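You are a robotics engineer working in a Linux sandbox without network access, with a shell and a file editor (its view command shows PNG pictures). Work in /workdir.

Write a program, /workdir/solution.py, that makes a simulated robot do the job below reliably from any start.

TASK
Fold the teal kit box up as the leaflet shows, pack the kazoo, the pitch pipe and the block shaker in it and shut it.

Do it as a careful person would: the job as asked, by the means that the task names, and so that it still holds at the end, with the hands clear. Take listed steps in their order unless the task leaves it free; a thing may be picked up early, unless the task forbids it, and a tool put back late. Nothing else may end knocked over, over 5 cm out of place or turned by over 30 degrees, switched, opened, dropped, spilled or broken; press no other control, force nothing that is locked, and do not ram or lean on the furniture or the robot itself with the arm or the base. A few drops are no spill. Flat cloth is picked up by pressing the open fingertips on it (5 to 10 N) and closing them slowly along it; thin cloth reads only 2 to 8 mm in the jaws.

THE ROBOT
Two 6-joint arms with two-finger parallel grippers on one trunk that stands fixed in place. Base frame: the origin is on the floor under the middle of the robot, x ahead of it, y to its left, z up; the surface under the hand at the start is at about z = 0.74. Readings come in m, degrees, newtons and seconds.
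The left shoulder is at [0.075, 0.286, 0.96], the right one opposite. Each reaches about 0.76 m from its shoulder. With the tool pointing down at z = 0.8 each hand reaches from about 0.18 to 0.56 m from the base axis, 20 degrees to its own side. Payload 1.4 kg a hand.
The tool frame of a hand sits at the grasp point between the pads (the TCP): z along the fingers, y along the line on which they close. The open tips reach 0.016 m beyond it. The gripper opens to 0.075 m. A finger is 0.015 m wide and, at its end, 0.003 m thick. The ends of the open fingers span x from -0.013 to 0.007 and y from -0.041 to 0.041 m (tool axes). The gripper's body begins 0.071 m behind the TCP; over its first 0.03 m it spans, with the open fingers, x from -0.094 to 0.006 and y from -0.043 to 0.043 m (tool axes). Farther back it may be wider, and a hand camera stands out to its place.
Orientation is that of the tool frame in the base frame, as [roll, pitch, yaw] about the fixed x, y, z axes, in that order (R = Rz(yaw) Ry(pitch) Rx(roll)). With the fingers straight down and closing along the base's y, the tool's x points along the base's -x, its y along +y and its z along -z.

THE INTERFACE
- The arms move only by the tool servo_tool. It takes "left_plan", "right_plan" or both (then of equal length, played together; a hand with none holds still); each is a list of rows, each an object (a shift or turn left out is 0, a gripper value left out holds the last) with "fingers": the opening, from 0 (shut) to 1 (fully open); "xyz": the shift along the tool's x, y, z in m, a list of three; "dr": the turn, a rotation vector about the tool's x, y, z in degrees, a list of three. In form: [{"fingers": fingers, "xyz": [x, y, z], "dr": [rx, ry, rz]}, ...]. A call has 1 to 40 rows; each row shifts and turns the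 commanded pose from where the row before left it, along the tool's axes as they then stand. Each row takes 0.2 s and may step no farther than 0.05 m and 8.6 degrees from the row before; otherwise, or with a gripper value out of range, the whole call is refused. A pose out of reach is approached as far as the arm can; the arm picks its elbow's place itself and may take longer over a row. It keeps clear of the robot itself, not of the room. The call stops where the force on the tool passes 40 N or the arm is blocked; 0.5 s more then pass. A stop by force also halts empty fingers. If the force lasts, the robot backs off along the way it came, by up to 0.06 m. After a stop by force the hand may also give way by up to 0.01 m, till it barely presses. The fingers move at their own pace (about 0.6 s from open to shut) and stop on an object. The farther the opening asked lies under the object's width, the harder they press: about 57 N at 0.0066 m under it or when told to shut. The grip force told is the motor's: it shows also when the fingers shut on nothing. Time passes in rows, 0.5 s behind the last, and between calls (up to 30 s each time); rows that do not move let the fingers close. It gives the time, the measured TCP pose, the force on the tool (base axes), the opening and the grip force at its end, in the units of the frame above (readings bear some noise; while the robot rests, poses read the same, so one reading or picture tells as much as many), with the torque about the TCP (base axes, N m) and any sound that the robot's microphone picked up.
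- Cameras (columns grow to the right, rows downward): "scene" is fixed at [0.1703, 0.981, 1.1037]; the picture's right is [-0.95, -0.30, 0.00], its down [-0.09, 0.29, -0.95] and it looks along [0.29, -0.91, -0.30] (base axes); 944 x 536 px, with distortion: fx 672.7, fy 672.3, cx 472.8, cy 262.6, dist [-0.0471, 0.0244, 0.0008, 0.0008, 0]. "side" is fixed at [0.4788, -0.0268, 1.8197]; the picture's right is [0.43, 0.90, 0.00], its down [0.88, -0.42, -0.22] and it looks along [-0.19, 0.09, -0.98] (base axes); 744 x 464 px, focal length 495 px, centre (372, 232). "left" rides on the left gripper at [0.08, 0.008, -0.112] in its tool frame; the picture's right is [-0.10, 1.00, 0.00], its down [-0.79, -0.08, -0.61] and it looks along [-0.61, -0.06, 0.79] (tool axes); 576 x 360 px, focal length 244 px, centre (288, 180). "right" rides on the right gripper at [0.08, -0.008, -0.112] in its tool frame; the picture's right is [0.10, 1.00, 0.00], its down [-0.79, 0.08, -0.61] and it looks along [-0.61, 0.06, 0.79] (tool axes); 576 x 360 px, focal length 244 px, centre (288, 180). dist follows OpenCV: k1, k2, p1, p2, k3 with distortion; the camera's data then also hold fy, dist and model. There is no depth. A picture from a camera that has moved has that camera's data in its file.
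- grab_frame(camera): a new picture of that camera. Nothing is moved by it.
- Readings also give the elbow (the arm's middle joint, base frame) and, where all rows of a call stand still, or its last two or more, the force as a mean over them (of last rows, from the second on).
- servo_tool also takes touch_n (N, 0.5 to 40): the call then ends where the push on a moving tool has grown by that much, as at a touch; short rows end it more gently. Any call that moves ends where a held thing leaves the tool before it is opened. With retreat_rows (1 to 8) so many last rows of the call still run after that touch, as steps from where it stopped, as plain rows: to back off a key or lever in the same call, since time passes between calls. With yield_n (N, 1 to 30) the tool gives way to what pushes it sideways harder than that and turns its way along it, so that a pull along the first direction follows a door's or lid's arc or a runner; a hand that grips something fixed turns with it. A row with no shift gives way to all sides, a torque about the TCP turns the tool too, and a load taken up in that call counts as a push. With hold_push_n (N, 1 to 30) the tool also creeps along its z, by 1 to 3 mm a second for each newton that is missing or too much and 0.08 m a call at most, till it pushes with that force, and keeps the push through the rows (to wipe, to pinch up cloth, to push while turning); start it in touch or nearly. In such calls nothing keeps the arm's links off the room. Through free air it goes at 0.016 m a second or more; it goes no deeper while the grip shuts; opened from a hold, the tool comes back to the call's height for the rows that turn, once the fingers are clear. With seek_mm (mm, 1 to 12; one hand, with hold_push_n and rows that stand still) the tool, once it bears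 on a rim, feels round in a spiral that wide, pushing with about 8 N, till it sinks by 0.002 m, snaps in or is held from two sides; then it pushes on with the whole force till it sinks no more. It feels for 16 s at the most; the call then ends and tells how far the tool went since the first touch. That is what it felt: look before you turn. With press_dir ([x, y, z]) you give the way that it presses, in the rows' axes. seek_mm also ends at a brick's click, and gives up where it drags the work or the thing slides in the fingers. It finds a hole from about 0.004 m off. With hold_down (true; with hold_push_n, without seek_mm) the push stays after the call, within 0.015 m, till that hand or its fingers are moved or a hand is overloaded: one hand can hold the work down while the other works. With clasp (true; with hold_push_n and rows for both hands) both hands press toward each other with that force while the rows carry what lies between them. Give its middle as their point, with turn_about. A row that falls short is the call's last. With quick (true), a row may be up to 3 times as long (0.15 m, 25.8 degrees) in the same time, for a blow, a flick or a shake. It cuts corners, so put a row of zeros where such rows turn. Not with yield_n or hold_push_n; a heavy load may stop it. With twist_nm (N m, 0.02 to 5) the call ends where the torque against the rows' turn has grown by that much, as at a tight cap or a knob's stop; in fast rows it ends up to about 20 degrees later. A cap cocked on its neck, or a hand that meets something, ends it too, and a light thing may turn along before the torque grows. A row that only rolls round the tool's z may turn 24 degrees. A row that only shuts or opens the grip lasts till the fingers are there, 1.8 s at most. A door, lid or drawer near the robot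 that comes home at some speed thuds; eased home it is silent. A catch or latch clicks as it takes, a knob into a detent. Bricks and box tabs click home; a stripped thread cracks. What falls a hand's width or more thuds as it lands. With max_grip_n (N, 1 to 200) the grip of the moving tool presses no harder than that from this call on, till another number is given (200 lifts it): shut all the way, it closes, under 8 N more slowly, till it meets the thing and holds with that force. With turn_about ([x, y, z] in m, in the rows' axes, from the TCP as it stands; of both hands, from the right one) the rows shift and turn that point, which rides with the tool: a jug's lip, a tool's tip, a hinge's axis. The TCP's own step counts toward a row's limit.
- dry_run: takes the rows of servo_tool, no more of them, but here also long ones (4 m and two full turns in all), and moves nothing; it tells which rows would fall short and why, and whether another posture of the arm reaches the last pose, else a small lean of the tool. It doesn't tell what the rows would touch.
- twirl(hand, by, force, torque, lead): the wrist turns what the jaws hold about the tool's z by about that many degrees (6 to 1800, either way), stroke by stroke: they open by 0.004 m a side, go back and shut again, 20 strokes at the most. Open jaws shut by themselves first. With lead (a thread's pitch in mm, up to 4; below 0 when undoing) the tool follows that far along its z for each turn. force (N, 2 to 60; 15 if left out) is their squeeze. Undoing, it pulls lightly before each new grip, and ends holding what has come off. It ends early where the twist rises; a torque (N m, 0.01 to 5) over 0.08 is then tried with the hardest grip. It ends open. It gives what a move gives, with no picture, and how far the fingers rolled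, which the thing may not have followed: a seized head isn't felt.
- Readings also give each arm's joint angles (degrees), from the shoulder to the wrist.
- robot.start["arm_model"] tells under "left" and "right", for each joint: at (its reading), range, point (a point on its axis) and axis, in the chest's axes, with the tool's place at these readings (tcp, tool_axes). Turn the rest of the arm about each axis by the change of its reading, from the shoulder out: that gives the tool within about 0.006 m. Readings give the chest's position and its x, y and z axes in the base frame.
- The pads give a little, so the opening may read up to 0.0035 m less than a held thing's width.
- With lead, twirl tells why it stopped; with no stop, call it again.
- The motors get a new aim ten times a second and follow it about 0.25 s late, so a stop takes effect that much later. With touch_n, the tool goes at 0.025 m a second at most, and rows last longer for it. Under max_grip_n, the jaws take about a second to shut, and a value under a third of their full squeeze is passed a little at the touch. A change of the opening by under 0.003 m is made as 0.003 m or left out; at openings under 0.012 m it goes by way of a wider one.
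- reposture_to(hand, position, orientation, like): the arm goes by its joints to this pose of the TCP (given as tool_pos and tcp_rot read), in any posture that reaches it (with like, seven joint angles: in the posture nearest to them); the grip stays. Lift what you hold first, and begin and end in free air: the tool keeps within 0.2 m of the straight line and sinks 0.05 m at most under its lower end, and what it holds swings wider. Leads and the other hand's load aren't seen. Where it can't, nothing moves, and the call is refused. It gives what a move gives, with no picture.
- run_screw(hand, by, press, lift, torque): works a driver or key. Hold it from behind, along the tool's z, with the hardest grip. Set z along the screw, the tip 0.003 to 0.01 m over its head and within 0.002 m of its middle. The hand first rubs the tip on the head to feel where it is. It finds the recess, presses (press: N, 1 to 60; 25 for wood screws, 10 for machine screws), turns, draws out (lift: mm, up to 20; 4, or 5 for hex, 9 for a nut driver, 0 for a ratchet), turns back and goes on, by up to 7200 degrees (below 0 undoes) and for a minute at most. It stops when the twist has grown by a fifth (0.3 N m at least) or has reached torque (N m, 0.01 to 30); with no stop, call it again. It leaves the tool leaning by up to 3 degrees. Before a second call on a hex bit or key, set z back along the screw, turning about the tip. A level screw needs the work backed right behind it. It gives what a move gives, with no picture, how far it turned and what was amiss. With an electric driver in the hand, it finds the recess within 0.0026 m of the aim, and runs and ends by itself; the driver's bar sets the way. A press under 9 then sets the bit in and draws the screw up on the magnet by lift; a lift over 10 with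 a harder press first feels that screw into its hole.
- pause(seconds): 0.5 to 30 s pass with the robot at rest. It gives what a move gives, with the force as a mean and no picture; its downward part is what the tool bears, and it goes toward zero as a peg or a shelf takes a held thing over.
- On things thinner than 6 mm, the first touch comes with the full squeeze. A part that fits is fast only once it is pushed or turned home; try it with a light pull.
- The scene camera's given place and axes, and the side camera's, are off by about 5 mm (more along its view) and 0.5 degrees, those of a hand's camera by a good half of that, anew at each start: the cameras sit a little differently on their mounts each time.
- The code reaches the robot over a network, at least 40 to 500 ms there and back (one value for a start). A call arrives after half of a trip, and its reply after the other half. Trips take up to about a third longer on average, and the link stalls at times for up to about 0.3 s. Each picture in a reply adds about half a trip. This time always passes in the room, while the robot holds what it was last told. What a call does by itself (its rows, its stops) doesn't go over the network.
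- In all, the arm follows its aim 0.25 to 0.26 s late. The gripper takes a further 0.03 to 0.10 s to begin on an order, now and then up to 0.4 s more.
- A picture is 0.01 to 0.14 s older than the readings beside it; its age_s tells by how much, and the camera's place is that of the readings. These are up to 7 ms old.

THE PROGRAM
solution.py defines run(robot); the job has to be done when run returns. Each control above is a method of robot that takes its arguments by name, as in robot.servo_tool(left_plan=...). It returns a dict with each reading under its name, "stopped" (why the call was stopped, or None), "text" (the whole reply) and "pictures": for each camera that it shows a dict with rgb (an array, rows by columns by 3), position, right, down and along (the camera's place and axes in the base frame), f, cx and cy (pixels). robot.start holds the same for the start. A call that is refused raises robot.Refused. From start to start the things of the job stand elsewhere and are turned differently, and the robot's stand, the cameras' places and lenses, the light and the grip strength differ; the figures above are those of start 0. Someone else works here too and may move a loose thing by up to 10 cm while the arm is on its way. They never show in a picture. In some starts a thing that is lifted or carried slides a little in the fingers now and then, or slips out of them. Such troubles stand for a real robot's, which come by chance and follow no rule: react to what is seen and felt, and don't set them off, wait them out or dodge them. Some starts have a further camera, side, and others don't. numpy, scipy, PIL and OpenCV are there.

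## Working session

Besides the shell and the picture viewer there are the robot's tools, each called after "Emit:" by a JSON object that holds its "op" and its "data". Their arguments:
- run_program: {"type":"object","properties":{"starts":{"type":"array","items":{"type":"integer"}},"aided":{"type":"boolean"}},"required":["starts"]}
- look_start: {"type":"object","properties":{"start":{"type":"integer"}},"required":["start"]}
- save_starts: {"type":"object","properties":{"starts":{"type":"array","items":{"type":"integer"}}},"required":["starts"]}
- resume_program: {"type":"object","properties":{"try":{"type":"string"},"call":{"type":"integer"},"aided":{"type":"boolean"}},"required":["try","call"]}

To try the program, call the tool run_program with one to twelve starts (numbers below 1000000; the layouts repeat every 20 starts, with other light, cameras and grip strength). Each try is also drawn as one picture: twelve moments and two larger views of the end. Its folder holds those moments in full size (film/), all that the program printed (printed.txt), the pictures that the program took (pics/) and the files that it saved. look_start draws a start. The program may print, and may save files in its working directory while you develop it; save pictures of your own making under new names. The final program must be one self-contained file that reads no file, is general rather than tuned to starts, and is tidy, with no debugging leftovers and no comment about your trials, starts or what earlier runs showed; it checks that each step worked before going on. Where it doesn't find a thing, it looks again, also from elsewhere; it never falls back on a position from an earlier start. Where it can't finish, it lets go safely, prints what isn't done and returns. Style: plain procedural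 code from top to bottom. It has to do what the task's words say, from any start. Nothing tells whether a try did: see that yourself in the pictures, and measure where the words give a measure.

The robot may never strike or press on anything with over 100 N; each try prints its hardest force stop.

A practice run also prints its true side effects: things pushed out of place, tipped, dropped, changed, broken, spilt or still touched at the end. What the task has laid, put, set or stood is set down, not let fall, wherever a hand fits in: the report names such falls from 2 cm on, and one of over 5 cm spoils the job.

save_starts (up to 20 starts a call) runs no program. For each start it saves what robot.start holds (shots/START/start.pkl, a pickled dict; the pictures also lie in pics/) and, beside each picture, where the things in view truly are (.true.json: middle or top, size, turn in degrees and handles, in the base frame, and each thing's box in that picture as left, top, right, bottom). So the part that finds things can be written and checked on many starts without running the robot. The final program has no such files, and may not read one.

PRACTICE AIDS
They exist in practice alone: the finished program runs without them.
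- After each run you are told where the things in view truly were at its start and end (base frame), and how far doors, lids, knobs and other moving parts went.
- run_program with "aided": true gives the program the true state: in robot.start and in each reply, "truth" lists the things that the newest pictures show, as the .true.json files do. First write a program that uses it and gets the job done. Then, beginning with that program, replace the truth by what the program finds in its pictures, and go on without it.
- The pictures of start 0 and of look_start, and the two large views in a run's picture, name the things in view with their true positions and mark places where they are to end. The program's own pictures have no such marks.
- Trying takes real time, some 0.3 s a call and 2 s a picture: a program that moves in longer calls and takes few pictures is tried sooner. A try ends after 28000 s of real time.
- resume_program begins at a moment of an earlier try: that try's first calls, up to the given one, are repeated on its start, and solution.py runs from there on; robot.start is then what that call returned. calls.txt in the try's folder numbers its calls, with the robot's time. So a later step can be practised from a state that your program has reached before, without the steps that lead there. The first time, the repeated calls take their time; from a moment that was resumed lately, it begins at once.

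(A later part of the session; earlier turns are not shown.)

Emit:
{"op": "run_program", "data": {"starts": [13,1,6,10,16,5], "aided": true}}

```text
start 13: the program ran to its end; ended at 480 s after 169 calls; force stops 0; side effects: none; picture: runs/055_start13/film.png
truly, at the start (base frame, m): teal kit box middle [0.365, 0.103, 0.741], turned -3.0 degrees; kazoo middle [0.323, -0.196, 0.753], turned 91.0 degrees; teal kit box inside top [0.365, 0.104, 0.743], turned -3.0 degrees; pitch pipe middle [0.555, -0.205, 0.749], turned 166.0 degrees; block shaker middle [0.412, -0.341, 0.755], turned -123.0 degrees; teal kit box left side middle [0.261, 0.108, 0.741], turned to 0.0 degrees (shut 90.0, open 0.0); teal kit box front wall middle [0.359, -0.007, 0.741], turned to -0.0 degrees (shut 90.0, open 0.0); teal kit box left front ear middle [0.255, -0.003, 0.741], turned to -0.0 degrees (shut 90.0, open 0.0); teal kit box wall top middle [0.357, -0.032, 0.741], turned to -0.0 degrees (shut 90.0, open 0.0); teal kit box inner wall middle [0.356, -0.058, 0.741], turned to 0.0 degrees (shut 90.0, open 0.0); teal kit box back wall middle [0.371, 0.212, 0.741], turned to -0.0 degrees (shut 90.0, open 0.0); teal kit box right side middle [0.469, 0.097, 0.741], turned to 0.0 degrees (shut 90.0, open 0.0); teal kit box left back ear middle [0.267, 0.217, 0.741], turned to 0.0 degrees (shut 90.0, open 0.0); teal kit box right front ear middle [0.462, -0.015, 0.741], turned to -0.0 degrees (shut 90.0, open 0.0); teal kit box right back ear middle [0.475, 0.205, 0.741], turned to 0.0 degrees (shut 90.0, open 0.0); leaflet middle [0.61, 0.089, 0.873], turned -91.0 degrees
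truly, at the end (base frame, m): teal kit box middle [0.362, 0.103, 0.742], turned -1.0 degrees; kazoo middle [0.323, -0.196, 0.753], turned 91.0 degrees; teal kit box inside top [0.362, 0.105, 0.743], turned -1.0 degrees; pitch pipe middle [0.555, -0.205, 0.749], turned 166.0 degrees; block shaker middle [0.412, -0.341, 0.755], turned -123.0 degrees; teal kit box lid flap middle [0.37, 0.415, 0.741], turned to 0.0 degrees (shut 90.0, open 0.0); teal kit box left lid wing middle [0.273, 0.321, 0.742], turned to 0.0 degrees (shut 90.0, open 0.0); yellow patch lead middle [0.345, -0.557, 0.743]; teal kit box lid middle [0.368, 0.316, 0.741], turned to 0.0 degrees (shut 90.0, open 0.0); blue patch lead middle [0.265, -0.557, 0.743]; red patch lead middle [0.425, -0.557, 0.743]; teal kit box right lid wing middle [0.462, 0.317, 0.742], turned to 0.0 degrees (shut 90.0, open 0.0); teal kit box left back ear middle [0.261, 0.214, 0.742], turned to 0.0 degrees (shut 90.0, open 0.0); teal kit box back wall middle [0.365, 0.212, 0.742], turned to 0.0 degrees (shut 90.0, open 0.0); yellow patch plug middle [0.325, -0.662, 0.747], turned 171.0 degrees; yellow patch lead middle [0.505, -0.557, 0.743]
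truly, parts that move: teal kit box left side turns from 90 (shut) to 0 (open) degrees: 0 at the start, 0 to 0 on the way, 0 at the end; teal kit box front wall turns from 90 (shut) to 0 (open) degrees: -0 at the start, -0 to -0 on the way, -0 at the end; teal kit box left front ear turns from 90 (shut) to 0 (open) degrees: -0 at the start, -0 to -0 on the way, 0 at the end; teal kit box wall top turns from 90 (shut) to 0 (open) degrees: -0 at the start, -0 to 0.2 on the way, 0.2 at the end; teal kit box inner wall turns from 90 (shut) to 0 (open) degrees: 0 at the start, 0 to 0 on the way, -0 at the end; teal kit box back wall turns from 90 (shut) to 0 (open) degrees: -0 at the start, -0 to -0 on the way, 0 at the end; teal kit box right side turns from 90 (shut) to 0 (open) degrees: 0 at the start, 0 to 0 on the way, 0 at the end; teal kit box left back ear turns from 90 (shut) to 0 (open) degrees: 0 at the start, 0 to 0 on the way, 0 at the end

start 1: the program ran to its end; ended at 378 s after 146 calls; force stops 0; side effects: none; picture: runs/055_start1/film.png
truly, at the start (base frame, m): teal kit box middle [0.292, -0.078, 0.741], turned 6.0 degrees; kazoo middle [0.223, -0.314, 0.753], turned -73.0 degrees; teal kit box inside top [0.291, -0.076, 0.743], turned 6.0 degrees; pitch pipe middle [0.32, -0.317, 0.749], turned 89.0 degrees; block shaker middle [0.429, -0.406, 0.755], turned 8.0 degrees; teal kit box back wall middle [0.28, 0.031, 0.741], turned to -0.0 degrees (shut 90.0, open 0.0); teal kit box left back ear middle [0.177, 0.02, 0.741], turned to 0.0 degrees (shut 90.0, open 0.0); teal kit box inner wall middle [0.308, -0.237, 0.741], turned to 0.0 degrees (shut 90.0, open 0.0); teal kit box right back ear middle [0.384, 0.041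, 0.741], turned to 0.0 degrees (shut 90.0, open 0.0); teal kit box left side middle [0.188, -0.088, 0.741], turned to 0.0 degrees (shut 90.0, open 0.0); teal kit box wall top middle [0.306, -0.212, 0.741], turned to -0.0 degrees (shut 90.0, open 0.0); teal kit box lid middle [0.269, 0.135, 0.741], turned to 0.0 degrees (shut 90.0, open 0.0); teal kit box right side middle [0.395, -0.067, 0.741], turned to 0.0 degrees (shut 90.0, open 0.0); teal kit box front wall middle [0.303, -0.186, 0.741], turned to -0.0 degrees (shut 90.0, open 0.0); teal kit box left lid wing middle [0.175, 0.128, 0.741], turned to 0.0 degrees (shut 90.0, open 0.0); teal kit box left front ear middle [0.2, -0.2, 0.741], turned to -0.0 degrees (shut 90.0, open 0.0)
truly, at the end (base frame, m): teal kit box middle [0.322, 0.099, 0.742], turned 0.0 degrees; kazoo middle [0.223, -0.314, 0.753], turned -73.0 degrees; teal kit box inside top [0.322, 0.101, 0.743], turned 0.0 degrees; pitch pipe middle [0.32, -0.317, 0.749], turned 89.0 degrees; block shaker middle [0.429, -0.406, 0.755], turned 8.0 degrees; teal kit box lid flap middle [0.321, 0.412, 0.742], turned to 0.0 degrees (shut 90.0, open 0.0); teal kit box lid middle [0.321, 0.312, 0.741], turned to 0.0 degrees (shut 90.0, open 0.0); teal kit box left lid wing middle [0.227, 0.315, 0.742], turned to 0.0 degrees (shut 90.0, open 0.0); teal kit box right lid wing middle [0.416, 0.315, 0.742], turned to 0.0 degrees (shut 90.0, open 0.0); yellow patch lead middle [0.295, -0.607, 0.743]; red patch lead middle [0.375, -0.607, 0.743]; blue patch lead middle [0.215, -0.607, 0.743]; teal kit box back wall middle [0.322, 0.208, 0.742], turned to -0.0 degrees (shut 90.0, open 0.0); teal kit box right back ear middle [0.407, 0.208, 0.764], turned to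 0.0 degrees (shut 90.0, open 0.0); teal kit box left back ear middle [0.218, 0.207, 0.742], turned to 0.1 degrees (shut 90.0, open 0.0); yellow patch lead middle [0.455, -0.607, 0.743]
truly, parts that move: teal kit box back wall turns from 90 (shut) to 0 (open) degrees: -0 at the start, -0 to -0 on the way, -0 at the end; teal kit box left back ear turns from 90 (shut) to 0 (open) degrees: 0 at the start, 0 to 0.1 on the way, 0.1 at the end; teal kit box inner wall turns from 90 (shut) to 0 (open) degrees: 0 at the start, 0 to 0 on the way, -0 at the end; teal kit box right back ear turns from 90 (shut) to 0 (open) degrees: 0 at the start, 0 to 0 on the way, 0 at the end; teal kit box left side turns from 90 (shut) to 0 (open) degrees: 0 at the start, 0 to 0.1 on the way, 0 at the end; teal kit box wall top turns from 90 (shut) to 0 (open) degrees: -0 at the start, -0 to 0.1 on the way, 0.1 at the end; teal kit box lid turns from 90 (shut) to 0 (open) degrees: 0 at the start, 0 to 0 on the way, 0 at the end; teal kit box right side turns from 90 (shut) to 0 (open) degrees: 0 at the start, 0 to 133.7 on the way, 79.5 at the end

start 6: the program ran to its end; ended at 462 s after 184 calls; force stops 0; side effects: none; picture: runs/055_start6/film.png
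truly, at the start (base frame, m): teal kit box middle [0.482, 0.163, 0.741], turned 24.0 degrees; kazoo middle [0.415, -0.081, 0.753], turned -4.0 degrees; teal kit box inside top [0.482, 0.164, 0.743], turned 24.0 degrees; pitch pipe middle [0.545, -0.192, 0.749], turned -105.0 degrees; block shaker middle [0.706, -0.077, 0.755], turned 180.0 degrees; teal kit box left side middle [0.387, 0.12, 0.741], turned to 0.0 degrees (shut 90.0, open 0.0); teal kit box left back ear middle [0.343, 0.219, 0.741], turned to 0.0 degrees (shut 90.0, open 0.0); teal kit box left front ear middle [0.433, 0.018, 0.741], turned to -0.0 degrees (shut 90.0, open 0.0); teal kit box back wall middle [0.437, 0.262, 0.741], turned to -0.0 degrees (shut 90.0, open 0.0); teal kit box front wall middle [0.527, 0.063, 0.741], turned to -0.0 degrees (shut 90.0, open 0.0); teal kit box left lid wing middle [0.307, 0.321, 0.741], turned to 0.0 degrees (shut 90.0, open 0.0); teal kit box wall top middle [0.538, 0.04, 0.741], turned to -0.0 degrees (shut 90.0, open 0.0); teal kit box inner wall middle [0.548, 0.016, 0.741], turned to 0.0 degrees (shut 90.0, open 0.0); teal kit box lid middle [0.394, 0.357, 0.741], turned to 0.0 degrees (shut 90.0, open 0.0); teal kit box right side middle [0.577, 0.206, 0.741], turned to 0.0 degrees (shut 90.0, open 0.0); teal kit box right back ear middle [0.532, 0.305, 0.741], turned to 0.0 degrees (shut 90.0, open 0.0)
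truly, at the end (base frame, m): teal kit box middle [0.38, 0.103, 0.742], turned 6.0 degrees; kazoo middle [0.423, -0.261, 0.753], turned 15.0 degrees; teal kit box inside top [0.38, 0.105, 0.743], turned 6.0 degrees; pitch pipe middle [0.545, -0.192, 0.749], turned -105.0 degrees; block shaker middle [0.706, -0.077, 0.755], turned 180.0 degrees; teal kit box lid flap middle [0.348, 0.414, 0.741], turned to 0.0 degrees (shut 90.0, open 0.0); teal kit box lid middle [0.358, 0.315, 0.741], turned to -0.0 degrees (shut 90.0, open 0.0); blue patch lead middle [0.416, -0.457, 0.743]; teal kit box left lid wing middle [0.264, 0.308, 0.742], turned to 0.0 degrees (shut 90.0, open 0.0); blue patch plug middle [0.395, -0.562, 0.747], turned 111.0 degrees; teal kit box right lid wing middle [0.451, 0.328, 0.742], turned to 0.0 degrees (shut 90.0, open 0.0); blue patch plug middle [0.435, -0.562, 0.747], turned 12.0 degrees; yellow patch lead middle [0.495, -0.456, 0.743]; teal kit box back wall middle [0.369, 0.212, 0.742], turned to 0.0 degrees (shut 90.0, open 0.0); yellow patch plug middle [0.475, -0.562, 0.747], turned 171.0 degrees; teal kit box left back ear middle [0.265, 0.2, 0.742], turned to 0.0 degrees (shut 90.0, open 0.0)
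truly, parts that move: teal kit box left side turns from 90 (shut) to 0 (open) degrees: 0 at the start, 0 to 0 on the way, 0 at the end; teal kit box left back ear turns from 90 (shut) to 0 (open) degrees: 0 at the start, 0 to 0 on the way, 0 at the end; teal kit box left front ear turns from 90 (shut) to 0 (open) degrees: -0 at the start, -0 to -0 on the way, 0 at the end; teal kit box back wall turns from 90 (shut) to 0 (open) degrees: -0 at the start, -0 to -0 on the way, 0 at the end; teal kit box front wall turns from 90 (shut) to 0 (open) degrees: -0 at the start, -0 to -0 on the way, -0 at the end; teal kit box left lid wing turns from 90 (shut) to 0 (open) degrees: 0 at the start, 0 to 0 on the way, 0 at the end; teal kit box wall top turns from 90 (shut) to 0 (open) degrees: -0 at the start, -0 to 0.1 on the way, 0.1 at the end; teal kit box inner wall turns from 90 (shut) to 0 (open) degrees: 0 at the start, 0 to 0 on the way, -0 at the end

start 10: the program ran to its end; ended at 111 s after 54 calls; force stops 0; side effects: none; picture: runs/055_start10/film.png
truly, at the start (base frame, m): teal kit box middle [0.384, 0.251, 0.741], turned -10.0 degrees; kazoo middle [0.447, -0.129, 0.753], turned -170.0 degrees; teal kit box inside top [0.385, 0.253, 0.743], turned -10.0 degrees; pitch pipe middle [0.426, -0.013, 0.749], turned -10.0 degrees; block shaker middle [0.29, -0.006, 0.755], turned 150.0 degrees; teal kit box left side middle [0.282, 0.269, 0.741], turned to 0.0 degrees (shut 90.0, open 0.0); teal kit box left front ear middle [0.263, 0.159, 0.741], turned to -0.0 degrees (shut 90.0, open 0.0); teal kit box front wall middle [0.365, 0.143, 0.741], turned to -0.0 degrees (shut 90.0, open 0.0); teal kit box wall top middle [0.361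, 0.118, 0.741], turned to -0.0 degrees (shut 90.0, open 0.0); teal kit box inner wall middle [0.357, 0.093, 0.741], turned to 0.0 degrees (shut 90.0, open 0.0); teal kit box left back ear middle [0.301, 0.376, 0.741], turned to 0.0 degrees (shut 90.0, open 0.0); teal kit box back wall middle [0.403, 0.359, 0.741], turned to -0.0 degrees (shut 90.0, open 0.0); blue patch lead middle [0.316, -0.407, 0.743]; teal kit box right side middle [0.487, 0.233, 0.741], turned to 0.0 degrees (shut 90.0, open 0.0); teal kit box right front ear middle [0.467, 0.123, 0.741], turned to -0.0 degrees (shut 90.0, open 0.0); blue patch plug middle [0.295, -0.512, 0.747], turned 111.0 degrees
truly, at the end (base frame, m): teal kit box middle [0.384, 0.251, 0.741], turned -10.0 degrees; kazoo middle [0.447, -0.129, 0.753], turned -170.0 degrees; teal kit box inside top [0.385, 0.253, 0.743], turned -10.0 degrees; pitch pipe middle [0.426, -0.013, 0.749], turned -10.0 degrees; block shaker middle [0.29, -0.006, 0.755], turned 150.0 degrees; blue patch lead middle [0.316, -0.407, 0.743]; teal kit box left back ear middle [0.301, 0.376, 0.741], turned to 0.0 degrees (shut 90.0, open 0.0); teal kit box left lid wing middle [0.329, 0.48, 0.741], turned to 0.0 degrees (shut 90.0, open 0.0); blue patch plug middle [0.295, -0.512, 0.747], turned 111.0 degrees; blue patch plug middle [0.335, -0.512, 0.747], turned 12.0 degrees; yellow patch lead middle [0.395, -0.406, 0.743]; yellow patch plug middle [0.375, -0.512, 0.747], turned 171.0 degrees; teal kit box back wall middle [0.403, 0.359, 0.741], turned to -0.0 degrees (shut 90.0, open 0.0); teal kit box lid middle [0.421, 0.461, 0.741], turned to 0.0 degrees (shut 90.0, open 0.0); yellow patch plug middle [0.415, -0.512, 0.747], turned 14.0 degrees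; teal kit box left side middle [0.282, 0.269, 0.741], turned to 0.0 degrees (shut 90.0, open 0.0)
truly, parts that move: teal kit box left side turns from 90 (shut) to 0 (open) degrees: 0 at the start, 0 to 0 on the way, 0 at the end; teal kit box left front ear turns from 90 (shut) to 0 (open) degrees: -0 at the start, -0 to -0 on the way, -0 at the end; teal kit box front wall turns from 90 (shut) to 0 (open) degrees: -0 at the start, -0 to -0 on the way, -0 at the end; teal kit box wall top turns from 90 (shut) to 0 (open) degrees: -0 at the start, -0 to -0 on the way, -0 at the end; teal kit box inner wall turns from 90 (shut) to 0 (open) degrees: 0 at the start, 0 to 0 on the way, 0 at the end; teal kit box left back ear turns from 90 (shut) to 0 (open) degrees: 0 at the start, 0 to 0 on the way, 0 at the end; teal kit box back wall turns from 90 (shut) to 0 (open) degrees: -0 at the start, -0 to -0 on the way, -0 at the end; teal kit box right side turns from 90 (shut) to 0 (open) degrees: 0 at the start, 0 to 0 on the way, 0 at the end

start 16: the program ran to its end; ended at 1065 s after 424 calls; force stops 0; side effects: none; picture: runs/055_start16/film.png
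truly, at the start (base frame, m): teal kit box middle [0.302, 0.129, 0.741], turned 3.0 degrees; kazoo middle [0.296, -0.254, 0.753], turned 32.0 degrees; teal kit box inside top [0.302, 0.131, 0.743], turned 3.0 degrees; pitch pipe middle [0.2, -0.14, 0.749], turned -154.0 degrees; block shaker middle [0.425, -0.207, 0.755], turned 19.0 degrees; teal kit box front wall middle [0.308, 0.02, 0.741], turned to -0.0 degrees (shut 90.0, open 0.0); teal kit box wall top middle [0.309, -0.006, 0.741], turned to -0.0 degrees (shut 90.0, open 0.0); teal kit box left front ear middle [0.204, 0.012, 0.741], turned to -0.0 degrees (shut 90.0, open 0.0); teal kit box inner wall middle [0.311, -0.031, 0.741], turned to 0.0 degrees (shut 90.0, open 0.0); teal kit box left side middle [0.198, 0.123, 0.741], turned to 0.0 degrees (shut 90.0, open 0.0); teal kit box right front ear middle [0.412, 0.023, 0.741], turned to -0.0 degrees (shut 90.0, open 0.0); teal kit box right side middle [0.406, 0.135, 0.741], turned to 0.0 degrees (shut 90.0, open 0.0); teal kit box back wall middle [0.296, 0.238, 0.741], turned to -0.0 degrees (shut 90.0, open 0.0); teal kit box left back ear middle [0.192, 0.232, 0.741], turned to 0.0 degrees (shut 90.0, open 0.0); teal kit box right back ear middle [0.4, 0.243, 0.741], turned to 0.0 degrees (shut 90.0, open 0.0); leaflet middle [0.566, 0.144, 0.873], turned -85.0 degrees
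truly, at the end (base frame, m): teal kit box middle [0.38, 0.142, 0.742], turned -1.0 degrees; kazoo middle [0.296, -0.254, 0.753], turned 32.0 degrees; teal kit box inside top [0.38, 0.144, 0.743], turned -1.0 degrees; pitch pipe middle [0.2, -0.14, 0.749], turned -154.0 degrees; block shaker middle [0.425, -0.207, 0.755], turned 19.0 degrees; teal kit box left lid wing middle [0.29, 0.361, 0.742], turned to 0.0 degrees (shut 90.0, open 0.0); yellow patch lead middle [0.295, -0.507, 0.743]; teal kit box lid flap middle [0.387, 0.455, 0.742], turned to 0.0 degrees (shut 90.0, open 0.0); teal kit box lid middle [0.384, 0.356, 0.741], turned to -0.0 degrees (shut 90.0, open 0.0); red patch lead middle [0.375, -0.507, 0.743]; blue patch lead middle [0.215, -0.507, 0.743]; teal kit box left back ear middle [0.32, 0.228, 0.769], turned to 87.1 degrees (shut 90.0, open 0.0); yellow patch lead middle [0.455, -0.507, 0.743]; yellow patch plug middle [0.315, -0.612, 0.747], turned 14.0 degrees; yellow patch plug middle [0.275, -0.612, 0.747], turned 171.0 degrees; teal kit box back wall middle [0.382, 0.252, 0.742], turned to 0.0 degrees (shut 90.0, open 0.0)
truly, parts that move: teal kit box front wall turns from 90 (shut) to 0 (open) degrees: -0 at the start, -0.2 to 94.9 on the way, 42.1 at the end; teal kit box wall top turns from 90 (shut) to 0 (open) degrees: -0 at the start, -0 to 24 on the way, 10 at the end; teal kit box left front ear turns from 90 (shut) to 0 (open) degrees: -0 at the start, -0 to 149.2 on the way, 72.5 at the end; teal kit box inner wall turns from 90 (shut) to 0 (open) degrees: 0 at the start, -2.2 to 136.6 on the way, 34 at the end; teal kit box left side turns from 90 (shut) to 0 (open) degrees: 0 at the start, 0 to 129.7 on the way, 76.7 at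 the end; teal kit box right front ear turns from 90 (shut) to 0 (open) degrees: -0 at the start, -0 to 146 on the way, 74.7 at the end; teal kit box right side turns from 90 (shut) to 0 (open) degrees: 0 at the start, 0 to 131.4 on the way, 78.3 at the end; teal kit box back wall turns from 90 (shut) to 0 (open) degrees: -0 at the start, -0.6 to 0.2 on the way, 0 at the end

start 5: the program ran to its end; ended at 490 s after 169 calls; force stops 0; side effects: none; picture: runs/055_start5/film.png
truly, at the start (base frame, m): teal kit box middle [0.29, 0.202, 0.741], turned 29.0 degrees; kazoo middle [0.502, -0.173, 0.753], turned -157.0 degrees; teal kit box inside top [0.289, 0.204, 0.743], turned 29.0 degrees; pitch pipe middle [0.234, -0.122, 0.749], turned 150.0 degrees; block shaker middle [0.548, -0.045, 0.755], turned -26.0 degrees; teal kit box front wall middle [0.343, 0.106, 0.741], turned to -0.0 degrees (shut 90.0, open 0.0); teal kit box wall top middle [0.355, 0.084, 0.741], turned to -0.0 degrees (shut 90.0, open 0.0); teal kit box left front ear middle [0.253, 0.054, 0.741], turned to -0.0 degrees (shut 90.0, open 0.0); teal kit box left side middle [0.199, 0.152, 0.741], turned to 0.0 degrees (shut 90.0, open 0.0); teal kit box inner wall middle [0.368, 0.061, 0.741], turned to 0.0 degrees (shut 90.0, open 0.0); teal kit box right front ear middle [0.435, 0.155, 0.741], turned to -0.0 degrees (shut 90.0, open 0.0); teal kit box right side middle [0.381, 0.252, 0.741], turned to 0.0 degrees (shut 90.0, open 0.0); teal kit box back wall middle [0.237, 0.298, 0.741], turned to -0.0 degrees (shut 90.0, open 0.0); teal kit box left back ear middle [0.147, 0.247, 0.741], turned to 0.0 degrees (shut 90.0, open 0.0); teal kit box right back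 ear middle [0.329, 0.348, 0.741], turned to 0.0 degrees (shut 90.0, open 0.0); yellow patch lead middle [0.345, -0.407, 0.743]
truly, at the end (base frame, m): teal kit box middle [0.355, 0.108, 0.742], turned 7.0 degrees; kazoo middle [0.502, -0.173, 0.753], turned -157.0 degrees; teal kit box inside top [0.355, 0.11, 0.743], turned 7.0 degrees; pitch pipe middle [0.234, -0.122, 0.749], turned 150.0 degrees; block shaker middle [0.548, -0.045, 0.755], turned -26.0 degrees; teal kit box lid flap middle [0.317, 0.419, 0.741], turned to 0.0 degrees (shut 90.0, open 0.0); yellow patch lead middle [0.345, -0.407, 0.743]; blue patch lead middle [0.265, -0.407, 0.743]; yellow patch plug middle [0.325, -0.512, 0.747], turned 171.0 degrees; blue patch plug middle [0.285, -0.512, 0.747], turned 12.0 degrees; yellow patch plug middle [0.365, -0.512, 0.747], turned 14.0 degrees; teal kit box lid middle [0.329, 0.32, 0.741], turned to 0.0 degrees (shut 90.0, open 0.0); blue patch plug middle [0.245, -0.512, 0.747], turned 111.0 degrees; red patch lead middle [0.425, -0.407, 0.743]; teal kit box left lid wing middle [0.235, 0.311, 0.742], turned to 0.0 degrees (shut 90.0, open 0.0); red patch plug middle [0.405, -0.512, 0.747], turned 128.0 degrees
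truly, parts that move: teal kit box front wall turns from 90 (shut) to 0 (open) degrees: -0 at the start, -0 to -0 on the way, -0 at the end; teal kit box wall top turns from 90 (shut) to 0 (open) degrees: -0 at the start, -0 to 0.1 on the way, 0.1 at the end; teal kit box left front ear turns from 90 (shut) to 0 (open) degrees: -0 at the start, -0 to -0 on the way, 0 at the end; teal kit box left side turns from 90 (shut) to 0 (open) degrees: 0 at the start, 0 to 0 on the way, 0 at the end; teal kit box inner wall turns from 90 (shut) to 0 (open) degrees: 0 at the start, 0 to 0 on the way, 0 at the end; teal kit box right front ear turns from 90 (shut) to 0 (open) degrees: -0 at the start, -0 to -0 on the way, 0 at the end; teal kit box right side turns from 90 (shut) to 0 (open) degrees: 0 at the start, 0 to 0 on the way, 0 at the end; teal kit box back wall turns from 90 (shut) to 0 (open) degrees: -0 at the start, -0 to -0 on the way, 0 at the end
```

```bash
cd /workdir; for k in 13 1 6 10 5; do echo "## $k"; grep -E "^!!|ERR|==" runs/055_start$k/log.txt | cut -c1-200; done; echo; sed -n 12,34p runs/055_start13/log.txt | cut -c1-150; sed -n 16,32p runs/055_start13/trace.txt | cut -c1-200
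```

```text
## 13
[18 49s real 35] == 0 get_bearings |  | box [365. 103.  -3.]
[19 54s real 37] == 1 make_room |  | box [365. 103.  -3.]
!! Trying to fold the sides up: the box does not slide to where it can be folded.
!! Trying to fold the sides up: the box does not slide to where it can be folded.
!! Trying to fold the sides up: the box does not slide to where it can be folded.
!! Not done: fold the sides up; fold the front ears in; fold the back ears in; fold the front wall up and lock its inner wall; fold the lid's wings and flap up; square the back ears; fold the back wal
## 1
[18 47s real 32] == 0 get_bearings |  | box [292. -78.   6.]
[19 52s real 34] == 1 make_room |  | box [292. -78.   6.]
!! Trying to fold the sides up: a move was cut short (out of reach).
!! Trying to fold the sides up: a move was cut short (out of reach).
!! Trying to fold the sides up: a move was cut short (out of reach).
!! Not done: fold the sides up; fold the front ears in; fold the back ears in; fold the front wall up and lock its inner wall; fold the lid's wings and flap up; square the back ears; fold the back wal
## 6
[18 43s real 31] == 0 get_bearings |  | box [482. 163.  24.]
[34 75s real 55] == 1 make_room |  | box [482. 163.  24.]
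!! Trying to fold the sides up: the box does not slide to where it can be folded.
!! Trying to fold the sides up: the box does not slide to where it can be folded.
!! Trying to fold the sides up: the box does not slide to where it can be folded.
!! Not done: fold the sides up; fold the front ears in; fold the back ears in; fold the front wall up and lock its inner wall; fold the lid's wings and flap up; square the back ears; fold the back wal
## 10
[18 40s real 29] == 0 get_bearings |  | box [384. 251. -10.]
!! Trying to make room for the folding: a move was cut short (out of reach).
!! Trying to make room for the folding: a move was cut short (out of reach).
!! Trying to make room for the folding: a move was cut short (out of reach).
!! Not done: make room for the folding; fold the sides up; fold the front ears in; fold the back ears in; fold the front wall up and lock its inner wall; fold the lid's wings and flap up; square the b
## 5
[18 52s real 36] == 0 get_bearings |  | box [290. 202.  29.]
[19 58s real 39] == 1 make_room |  | box [290. 202.  29.]
!! Trying to fold the sides up: the box does not slide to where it can be folded.
!! Trying to fold the sides up: the box does not slide to where it can be folded.
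!! Trying to fold the sides up: the box does not slide to where it can be folded.
!! Not done: fold the sides up; fold the front ears in; fold the back ears in; fold the front wall up and lock its inner wall; fold the lid's wings and flap up; square the back ears; fold the back wal

[19 54s real 37] == 1 make_room |  | box [365. 103.  -3.]
  21 fit l ok 182/214 d[ 0.  1. -0.]  box [366.  95.  -4.] err [ 1. -8. -1.]
  30 fit l ok 202/242 d[-5. -3. -1.]  box [366.  98.  -4.] err [ 1. -5. -1.]
  39 fit l ok 213/255 d[-5. -3. -0.]  box [366.  97.  -4.] err [ 2. -6. -1.]
  48 fit l ok 208/255 d[-5. -3. -0.]  box [366.  97.  -4.] err [ 2. -6. -1.]
  57 fit l ok 209/250 d[-5. -3. -0.]  box [366.  98.  -4.] err [ 2. -5. -1.]
!! Trying to fold the sides up: the box does not slide to where it can be folded.
[64 186s real 142] FAILED |  | box [364. 103.  -3.] | l [40.2 59.7 79.2] g0.0 | r [ -56.6 -522.6  253.9] g0.0
  71 fit l ok 220/258 d[-5. -2.  0.]  box [367.  97.  -4.] err [ 3. -6. -1.]
  80 fit l ok 215/259 d[-4. -2. -0.]  box [366.  97.  -3.] err [ 2. -6. -1.]
  89 fit l ok 207/250 d[-5. -2. -0.]  box [366.  97.  -3.] err [ 2. -6. -1.]
  98 fit l ok 217/259 d[-5. -2. -0.]  box [366.  97.  -3.] err [ 2. -6. -1.]
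  107 fit l ok 217/260 d[-4. -2. -0.]  box [366.  97.  -3.] err [ 2. -6. -1.]
!! Trying to fold the sides up: the box does not slide to where it can be folded.
[114 329s real 254] FAILED |  | box [364. 103.  -2.] | l [35.  67.4 80.3] g0.0 | r [ -55.4 -525.   252.2] g0.0
  121 fit l ok 221/258 d[-5. -2.  0.]  box [366.  97.  -3.] err [ 2. -6. -1.]
  130 fit l ok 209/248 d[-4. -1. -0.]  box [366.  97.  -3.] err [ 2. -6. -1.]
  139 fit l ok 202/238 d[-3. -1. -0.]  box [365.  97.  -3.] err [ 2. -5. -1.]
  148 fit l ok 221/257 d[-3. -1. -0.]  box [364.  97.  -3.] err [ 1. -5. -1.]
  157 fit l ok 208/250 d[-3. -1. -0.]  box [364.  97.  -3.] err [ 1. -6. -1.]
!! Trying to fold the sides up: the box does not slide to where it can be folded.
[164 471s real 365] FAILED |  | box [362. 103.  -1.] | l [26.8 72.2 84.5] g0.0 | r [ -56.  -525.2  254. ] g0.0
!! Not done: fold the sides up; fold the front ears in; fold the back ears in; fold the front wall up and lock its inner wall; fold the lid's wings an
25 70s slide_once:849<slide_box:867 |  | B [365. 103.  -3.] | l[39.2 62.3  0.9] g0.0/40 F[ 2. -0.  7.] | r[ -23.9 -117.1    1. ] g0.0/41 F[-1. -2.  9.] 
26 73s slide_once:851<slide_box:867 |  | B [365. 103.  -3.] | l[37.1 65.2  1. ] g0.0/40 F[ 4. -3.  5.] | r[ -21.6 -117.1    1.4] g0.0/41 F[-4. -2.  7.] 
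27 76s slide_once:855<slide_box:867 |  | B [365. 103.  -3.] | l[36.9 63.6 77.3] g0.0/41 F[-0. -0. -2.] | r[ -24.7 -119.5   76.9] g0.0/41 F[-0.  0. -2.] 
28 82s travel:219<park:333 |  | B [365. 103.  -3.] | r[ -57.7 -520.7  253.9] g0.0/41 F[-2.  1. -3.] 
29 84s travel:219<look:728 |  | B [365. 103.  -3.] | l[ -8.2  71.6 140.7] g74.9/0 F[ 5. -0. -1.] 
31 87s travel:219<slide_once:847 |  | B [365. 103.  -3.] | l[40.4 61.3 79.2] g0.0/35 F[-5.  1. -0.] 
32 92s travel:219<slide_once:847 |  | B [365. 103.  -3.] | r[ -22.4 -116.6   75.6] g0.0/41 F[ 1. -0.  1.] 
33 94s slide_once:848<slide_box:867 |  | B [365. 103.  -3.] | l[40.8 61.6 15.6] g0.0/35 F[-1. -1.  2.] | r[ -23.4 -115.5   13.1] g0.0/41 F[ 1. -0.  2.] 
34 96s slide_once:849<slide_box:867 |  | B [365. 103.  -3.] | l[38.8 62.9  0.9] g0.0/36 F[ 0. -1.  7.] | r[ -23.5 -116.4    1. ] g0.0/41 F[ 2. -1.  9.] 
35 99s slide_once:851<slide_box:867 |  | B [364. 103.  -3.] | l[37.3 64.4  0.8] g0.0/35 F[ 4. -3.  4.] | r[ -20.3 -118.6    1.5] g0.0/41 F[-4. -1.  8.] 
36 102s slide_once:855<slide_box:867 |  | B [364. 103.  -3.] | l[37.9 62.7 78.1] g0.0/35 F[ 3. -1. -2.] | r[ -22.1 -121.5   76.9] g0.0/41 F[-0. -0. -1.] 
37 108s travel:219<park:333 |  | B [364. 103.  -3.] | r[ -58.2 -522.3  253.4] g0.0/41 F[ 0.  1. -2.] 
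38 110s travel:219<look:728 |  | B [364. 103.  -3.] | l[ -9.4  71.3 141.8] g74.9/0 F[ 5. -0.  0.] 
40 113s travel:219<slide_once:847 |  | B [364. 103.  -3.] | l[41.1 62.  79.9] g0.0/39 F[ 0. -1.  0.] 
41 119s travel:219<slide_once:847 |  | B [364. 103.  -3.] | r[ -23.5 -114.4   73.7] g0.0/41 F[-2. -2.  1.] 
42 120s slide_once:848<slide_box:867 |  | B [364. 103.  -3.] | l[39.8 62.  15.7] g0.0/39 F[-1. -0.  1.] | r[ -22.7 -113.8   10.7] g0.0/41 F[ 1. -1.  2.] 
43 123s slide_once:849<slide_box:867 |  | B [364. 103.  -3.] | l[38.  63.6  0.6] g0.0/39 F[-3. -0.  7.] | r[ -23.7 -116.3    1. ] g0.0/41 F[ 1. -1. 10.] 
```

```bash
cd /workdir; for k in 6 5 1 16; do echo "## $k"; grep -E "slide_once:(849|851)" runs/055_start$k/trace.txt | head -6 | sed 's/<slide_box:867//;s/g0.0\/[0-9]* //g' | cut -c1-160; done; grep -n "out of reach" runs/055_start1/calls.txt runs/055_start10/calls.txt | head -3; grep -B3 -m1 FAILED runs/055_start1/log.txt | cut -c1-250;  grep -B3 -m1 FAILED runs/055_start10/log.txt | cut -c1-250
```

```text
## 6
40 92s slide_once:849 |  | B [482. 163.  24.] | l[40.8 61.9 -0.4] F[ 1. -0.  6.] | r[ -20.2 -110.1   -0.6] F[7. 1. 9.] 
41 100s slide_once:851 |  | B [387. 109.   9.] | l[-61.1  32.1   1.2] F[5. 1. 6.] | r[-175.2 -107.9    2.9] F[ 4. -2.  7.] 
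49 122s slide_once:849 |  | B [387. 109.   9.] | l[40.2 62.3  0.8] F[ 0. -1.  7.] | r[ -19.2 -110.     0.1] F[ 2. -0.  8.] 
50 124s slide_once:851 |  | B [381. 104.   7.] | l[34.2 50.9  1.7] F[2. 2. 4.] | r[ -37.2 -111.8    1.7] F[6. 0. 6.] 
58 146s slide_once:849 |  | B [381. 104.   7.] | l[41.  61.3  0.8] F[0. 1. 8.] | r[ -20.8 -110.7    0.2] F[ 0. -1.  9.] 
59 149s slide_once:851 |  | B [380. 103.   6.] | l[40.1 57.4  1.4] F[-2.  5.  6.] | r[ -24.2 -109.1    1.7] F[ 6. -2.  6.] 
## 5
25 76s slide_once:849 |  | B [290. 202.  29.] | l[39.1 60.3  0.3] F[-2.  1.  7.] | r[ -20.3 -112.5    0.1] F[ 0. -0.  8.] 
26 84s slide_once:851 |  | B [347. 118.  13.] | l[ 71.6 -69.3   0.8] F[-3.  5.  7.] | r[ -44.7 -212.6   -0.2] F[3. 3. 5.] 
34 108s slide_once:849 |  | B [347. 118.  13.] | l[39.5 61.9 -0.4] F[-1. -1.  6.] | r[ -19.4 -114.1   -0.7] F[ 2. -0.  7.] 
35 111s slide_once:851 |  | B [353. 109.   9.] | l[49.7 44.6  0.1] F[-5.  4.  5.] | r[ -25.5 -124.6   -0.6] F[3. 1. 6.] 
43 136s slide_once:849 |  | B [353. 109.   9.] | l[39.6 61.7 -0.8] F[-1. -0.  8.] | r[ -19.2 -114.    -0.9] F[-1. -2. 10.] 
44 138s slide_once:851 |  | B [353. 109.   9.] | l[40.1 58.9 -0.2] F[-4.  3.  5.] | r[ -21.3 -112.7    0.1] F[4. 0. 5.] 
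## 1
25 70s slide_once:849 |  | B [292. -78.   6.] | l[41.4 63.7  1.4] F[ 2. -2.  8.] | r[ -22.9 -109.4    1.7] F[-0. -2. 10.] 
26 79s slide_once:851 |  | B [320.  80.   2.] | l[106.8 235.6   0.7] F[-3. -2.  4.] | r[16.4 56.6  2.3] F[-4. -5. 10.] 
27 81s slide_once:851 |  | B [322.  86.   1.] | l[109.2 241.5   0.5] F[-2. -2.  4.] | r[17.9 62.   2.6] F[-3. -5.  9.] 
35 106s slide_once:849 |  | B [322.  86.   1.] | l[37.4 62.3  0.9] F[ 2. -1.  9.] | r[ -22.2 -109.2    2.3] F[ 1. -1. 10.] 
36 109s slide_once:851 |  | B [329. 100.   1.] | l[48.7 79.3  0.9] F[-4. -3.  5.] | r[-15.7 -94.2   2.6] F[-3. -4.  7.] 
## 16
25 68s slide_once:849 |  | B [302. 129.   3.] | l[39.9 62.3  1.3] F[-2. -1.  7.] | r[ -24.9 -116.7    1.8] F[ 1. -1. 11.] 
26 71s slide_once:851 |  | B [316. 105.   2.] | l[56.4 33.2  2. ] F[-4.  2.  6.] | r[ -12.1 -146.7    1.9] F[0. 4. 5.] 
107 274s slide_once:849 |  | B [293. 104.   0.] | l[  0.6 113.    0.4] F[1. 0. 9.] | r[ -26.3 -116.8    1.9] F[ 1. -2. 13.] 
118 307s slide_once:849 |  | B [292. 103.   0.] | l[ -0.6 109.3   0.4] F[ 1. -1.  9.] | r[ -19.2 -109.4    1.8] F[ 1. -1.  9.] 
119 310s slide_once:851 |  | B [335. 101.   0.] | l[ 47.8 110.4   0.5] F[-4. -0.  4.] | r[  28.1 -113.2    0.7] F[-5. -3.  8.] 
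127 333s slide_once:849 |  | B [335. 101.   0.] | l[ -1.2 109.8   0.4] F[-0. -1.  6.] | r[ -20.3 -108.9    1.7] F[ 3. -2.  8.] 
  124 fit l ok 129/135 d[-1.  1.  0.] nS-0/0(n60) box [323.  93.   0.] err [ 1. -6.  0.]
     pinch nS  bias 0
!! Trying to fold the sides up: a move was cut short (out of reach).
[125 322s real 296] FAILED | fS80 | box [322.  99.   0.] | l [-90.8   0.8  38.7] g74.9 | r [ -24.8 -512.3  250.7] g0.0
[18 40s real 29] == 0 get_bearings |  | box [384. 251. -10.]
  20 spot block n1 [298.5 -14.5 153. ] true [290.  -6. 150.  15.   0.]
!! Trying to make room for the folding: a move was cut short (out of reach).
[25 53s real 36] FAILED |  | box [384. 251. -10.] | l [-105.   158.9  252.3] g0.0 | r [ -41.4 -272.8   21.8] g57.8
```

```bash
cd /workdir; sed -n '13,200p' runs/055_start16/log.txt | sed 's/ box \[[^]]*\] err/ err/' | cut -c1-230
```

```text
  21 fit l ok 175/207 d[ 0.  1. -0.]  err [ 2.  1. -1.]
  30 fit l ok 176/218 d[ 5. -0. -1.]  err [ 2.  0. -1.]
  32 fit l ok 151/158 d[-2.  1. -1.] fS-1/0(n62) err [ 4. -2. -1.]
     pinch fS i22 g74 F15 A0 | i21 g65 F16 A0 | i21 g40 F21 A0 bias 0
  43 fit l ok 134/145 d[ 0.  1. -0.] fS-1/0(n48) err [ 5. -3. -1.]
     pinch fS i24 g75 F16 A0 | i24 g68 F16 A0 | i24 g39 F20 A2 bias 0
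  54 fit l ok 137/150 d[-0.  0. -0.] fS0/2(n49) err [ 4. -2. -1.]
     pinch fS i22 g74 F14 A2 | i22 g66 F16 A2 | i19 g42 F20 A7 bias 0
  65 fit l ok 147/154 d[ 2.  1. -0.] fS4/7(n63) err [ 5. -3. -1.]
     pinch fS i21 g74 F15 A7 | i20 g64 F16 A7 | i14 g45 F17 A45 bias 0
  76 fit l ok 141/149 d[8. 0. 0.] fS22/22(n62) err [ 6. -3. -1.]
     pinch fS i27 g75 F14 A22 | i25 g64 F16 A23 | i21 g44 F19 A76 | i17 g38 F23 A71 bias 0
  87 fit l ok 138/153 d[11.  1. -0.] fS41/39(n63) err [ 9. -1. -1.]
     pinch fS i32 g75 F14 A39 | i28 g48 F14 A56 | i31 g47 F24 A89 | i29 g31 F27 A110 | i29 g31 F25 A110 | i28 g17 F25 A131 bias 0
  101 fit l ok 133/145 d[ 2.  2. -0.] fS77/78(n50) err [ 5. -3. -1.]
  103 fit l ok 175/192 d[ 2. -1. -0.]  err [ 4. -1. -0.]
!! Trying to fold the sides up: a move was cut short (out of reach).
[107 274s real 249] FAILED | fS78 | box [293. 104.   0.] | l [  0.6 113.    0.4] g0.0 | r [ -26.3 -116.8    1.9] g0.0
  114 fit l ok 187/209 d[1. 1. 0.]  err [ 4. -1. -1.]
  123 fit l ok 176/196 d[ 3. -1. -0.]  err [ 3. -2. -1.]
  132 fit l ok 169/193 d[ 3. -1. -0.]  err [ 4. -1. -1.]
  134 fit l ok 136/142 d[-2.  4.  0.] nS-0/0(n63) err [ 4. -5. -1.]
     pinch nS i20 g75 F13 A0 | i18 g64 F16 A0 | i11 g39 F15 A8 bias 0
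  145 fit l ok 136/140 d[-2. -0. -0.] nS7/8(n64) err [ 5. -4. -0.]
     pinch nS i21 g75 F13 A8 | i19 g65 F18 A8 | i10 g41 F14 A39 bias 0
  156 fit l ok 142/145 d[-9. -1. -0.] nS21/20(n64) err [ 4. -4. -0.]
     pinch nS i22 g75 F15 A20 | i20 g62 F15 A20 | i14 g44 F17 A68 | i12 g38 F18 A65 bias 0
  169 fit l ok 143/144 d[-9. -1.  0.] nS36/35(n65) err [ 3. -4.  0.]
     pinch nS i28 g75 F12 A35 | i26 g62 F16 A36 | i27 g48 F18 A88 | i23 g27 F17 A112 | i23 g27 F18 A113 | i21 g15 F16 A130 bias 0
  182 fit l ok 127/133 d[-1. -0.  0.] nS77/77(n58) err [ 6. -4. -0.]
[182 477s real 452] == 2 raise_sides | nS77 fS77 | box [363. 107.   4.]
  184 fit l ok 208/219 d[ 0. -1.  0.]  err [ 6. -3.  0.]
  192 fit r BAD 106/153 d[ 4. -4.  1.] nFE0/0(n0) fFE1/-0(n12) err [ 6. -3.  0.]
  192 fit r BAD 105/153 d[25. -7.  1.] nFE0/0(n0) fFE1/-0(n12) err [22. -2.  2.]
  194 fit r ok 161/229 d[ 3. -4.  1.] nFE83/0(n8) fFE5/-0(n6) err [ 4. -1. -0.]
  202 fit r BAD 147/204 d[-2. -0. -0.] nFE0/0(n0) fFE88/87(n43) err [ 4. -1. -0.]
  202 fit r BAD 144/205 d[ 4. -1. -0.] nFE0/0(n0) fFE88/87(n43) err [12. -2. -1.]
  204 fit r BAD 141/203 d[-1. -0. -0.] nFE0/0(n0) fFE87/87(n0) err [ 4. -1. -0.]
  204 fit r BAD 141/203 d[17. -7. -0.] nFE0/0(n0) fFE87/87(n0) err [17. -2.  2.]
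  206 fit r ok 286/355 d[-1.  1.  0.] nFE-1/0(n6) fFE88/87(n33) err [ 6. -2. -1.]
  214 fit r ok 167/220 d[ 0. -1. -0.] nFE91/89(n19) fFE87/87(n43) err [ 5. -1. -0.]
[216 579s real 570] == 3 fold_front_ears | nFE89 nS72 fFE87 fS73 | box [363. 107.   4.]
  218 fit r ok 203/222 d[ 0. -1. -0.]  err [ 4. -0. -0.]
  225 fit l BAD 121/211 d[-0.  3.  0.] nBE0/0(n0) fBE-2/0(n11) err [ 4. -0. -0.]
  225 fit l BAD 126/210 d[16.  8.  0.] nBE0/0(n0) fBE-2/0(n11) err [12. -2. -4.]
  227 fit l BAD 145/263 d[1. 1. 0.] nBE3/0(n0) fBE-3/0(n14) err [ 4. -0. -0.]
  227 fit l BAD 142/264 d[ 6. -0.  0.] nBE3/0(n0) fBE-4/0(n13) err [ 7. -2. -1.]
  229 fit l BAD 140/285 d[ 1.  1. -0.] nBE0/0(n0) fBE-3/0(n7) err [ 4. -0. -0.]
  229 fit l BAD 145/283 d[ 5. -4. -0.] nBE0/0(n0) fBE-4/0(n7) err [ 7. -7. -1.]
!! Trying to fold the back ears in: the box does not look as it should.
[229 596s real 589] FAILED | nFE89 nS72 fFE87 fS73 | box [363. 107.   4.] | l [-21.2  86.6 211.7] g75.0 | r [  -1.8 -121.5   -1.7] g0.0
  236 fit r ok 197/220 d[ 0. -1. -0.]  err [ 4.  1. -0.]
  242 fit l BAD 133/211 d[-2.  4.  0.] nBE0/0(n0) fBE-2/0(n13) err [ 4.  1. -0.]
  242 fit l BAD 132/211 d[16.  7.  0.] nBE0/0(n0) fBE-2/0(n12) err [12. -2. -4.]
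  244 fit l BAD 156/268 d[1. 1. 0.] nBE3/0(n0) fBE-5/0(n10) err [ 4.  1. -0.]
  244 fit l BAD 156/269 d[ 7. -1. -0.] nBE3/0(n0) fBE-5/0(n10) err [ 7. -2. -1.]
  246 fit l ok 182/296 d[1. 1. 0.] nBE3/0(n8) fBE-5/0(n6) err [ 1. -2. -1.]
  260 fit l ok 160/243 d[-2.  3.  0.] nBE88/88(n18) fBE84/84(n13) err [ 4. -3. -0.]
[262 700s real 704] == 4 fold_back_ears | nFE89 nS70 fFE87 fS75 nBE88 fBE84 | box [363. 107.   4.]
  264 fit l ok 145/174 d[-0. -0. -0.] FW-1/0(n66) WT4/0(n44) err [ 4. -3. -0.]
  266 fit l ok 143/174 d[ 0. -0. -0.] WT5/0(n43) err [ 4. -3. -0.]
     pinch IW i21 g75 F14 A0 | i18 g75 F14 A0 | i17 g65 F15 A0 | i9 g42 F20 A36 bias -2
  283 fit l BAD 70/186 d[-4. -6. -1.] WT48/4(n20) err [ -7. -16.   3.]
  283 fit l ok 142/198 d[ 3.  3. -0.] WT9/4(n52) err [ 5. -2. -0.]
     pinch IW i19 g75 F15 A8 | i15 g65 F15 A9 | i6 g40 F17 A44 bias -2
  294 fit l BAD 51/172 d[-1. -1.  0.] WT63/5(n19) err [  3. -22.  -0.]
  294 fit l BAD 36/216 d[-5. -3. -0.] WT114/5(n0) err [  24. -145.   -1.]
  296 fit l BAD 69/222 d[-0. -1.  0.] WT65/5(n24) err [  3. -22.  -0.]
  296 fit l ok 168/241 d[ 3.  3. -0.] WT15/5(n55) err [ 5. -2. -0.]
     pinch IW i18 g75 F14 A17 | i17 g65 F14 A17 | i12 g41 F18 A55 | i13 g40 F25 A59 bias -2
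  308 fit l BAD 56/170 d[-2. -3. -0.] WT63/6(n23) err [ -1. -20.   2.]
  308 fit l BAD 30/225 d[-0.  5. -0.] WT114/6(n0) err [  13. -128.   -2.]
  310 fit l BAD 79/239 d[-2. -4.  0.] WT66/6(n29) err [ -1. -20.   2.]
  310 fit l ok 170/266 d[ 6. -5. -0.] WT25/6(n55) err [ 5. -1. -0.]
     pinch IW i22 g75 F14 A30 | i19 g63 F14 A30 | i20 g43 F22 A94 | i21 g24 F24 A122 | i22 g24 F27 A124 | i20 g13 F24 A151 bias -2
  325 fit l ok 126/172 d[-3. -0.  0.] WT86/10(n27) err [ 5. -2. -0.]
  331 fit r ok 158/338 d[ 9. -0. -1.] WT86/10(n55) err [ 0. -4. -1.]
!! Trying to fold the front wall up and lock its inner wall: the inner wall's tabs do not click into their slots.
[379 967s real 992] FAILED | FW42 WT10 nFE72 IW34 nS77 fFE74 fS78 nBE87 fBE70 | box [380. 143.  -1.] | l [-93.9 264.6 249.1] g0.0 | r [ 45.  -79.4  88.2] g0.0
  386 fit l ok 73/179 d[-1. 10.  0.] FW1/42(n35) WT77/10(n29) err [ 4.  4. -0.]
  388 fit l ok 70/170 d[0. 0. 0.] WT79/10(n31) err [ 4.  4. -0.]
  394 fit r BAD 86/274 d[2. 7. 0.] WT78/10(n0) err [ 4.  4. -0.]
  394 fit r BAD 86/276 d[38.  7.  0.] WT75/10(n0) err [15. 17.  7.]
  396 fit r BAD 140/345 d[1. 6. 0.] WT84/10(n0) err [ 4.  4. -0.]
  396 fit r BAD 136/345 d[11.  6.  0.] WT84/10(n0) err [10.  7.  1.]
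  398 fit r BAD 112/306 d[1. 4. 1.] WT78/10(n0) err [ 4.  4. -0.]
  398 fit r BAD 115/318 d[16.  2. -0.] WT78/10(n0) err [15. -3.  1.]
!! Trying to fold the front wall up and lock its inner wall: the box does not look as it should.
[398 1005s real 1023] FAILED | FW42 WT10 nFE72 IW34 nS77 fFE75 fS79 nBE87 fBE60 | box [380. 143.  -1.] | l [-6.3 28.7 -0.7] g0.0 | r [ -33.6 -185.   199.5] g75.0
  405 fit l BAD 55/177 d[0. 2. 0.] FW3/42(n32) WT80/10(n29) err [ 4.  5. -0.]
  407 fit l ok 134/232 d[0. 6. 0.] FW9/42(n33) WT78/10(n33) err [ 4. -1. -1.]
  409 fit l ok 73/163 d[-0. -5.  0.] WT73/10(n34) err [ 4.  4. -0.]
  415 fit r BAD 73/268 d[2. 5. 0.] WT69/10(n0) err [ 4.  3. -0.]
  415 fit r BAD 107/330 d[38. -4.  1.] WT90/10(n31) err [15. 17.  7.]
  417 fit r BAD 138/342 d[2. 4. 0.] WT75/10(n0) err [ 4.  3. -0.]
  417 fit r BAD 136/345 d[12.  8.  0.] WT75/10(n0) err [10.  7.  1.]
  419 fit r BAD 113/304 d[1. 3. 0.] WT69/10(n0) err [ 4.  3. -0.]
  419 fit r BAD 116/314 d[17.  2. -0.] WT69/10(n0) err [15. -3.  1.]
!! Trying to fold the front wall up and lock its inner wall: the box does not look as it should.
[419 1050s real 1061] FAILED | FW42 WT10 nFE72 IW34 nS77 fFE75 fS78 nBE87 fBE63 | box [380. 143.  -1.] | l [-7.  28.8 -0.7] g0.0 | r [ -33.6 -183.9  200.5] g75.0
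!! Not done: fold the front wall up and lock its inner wall; fold the lid's wings and flap up; square the back ears; fold the back wall up; pack the instruments; shut the lid.
```

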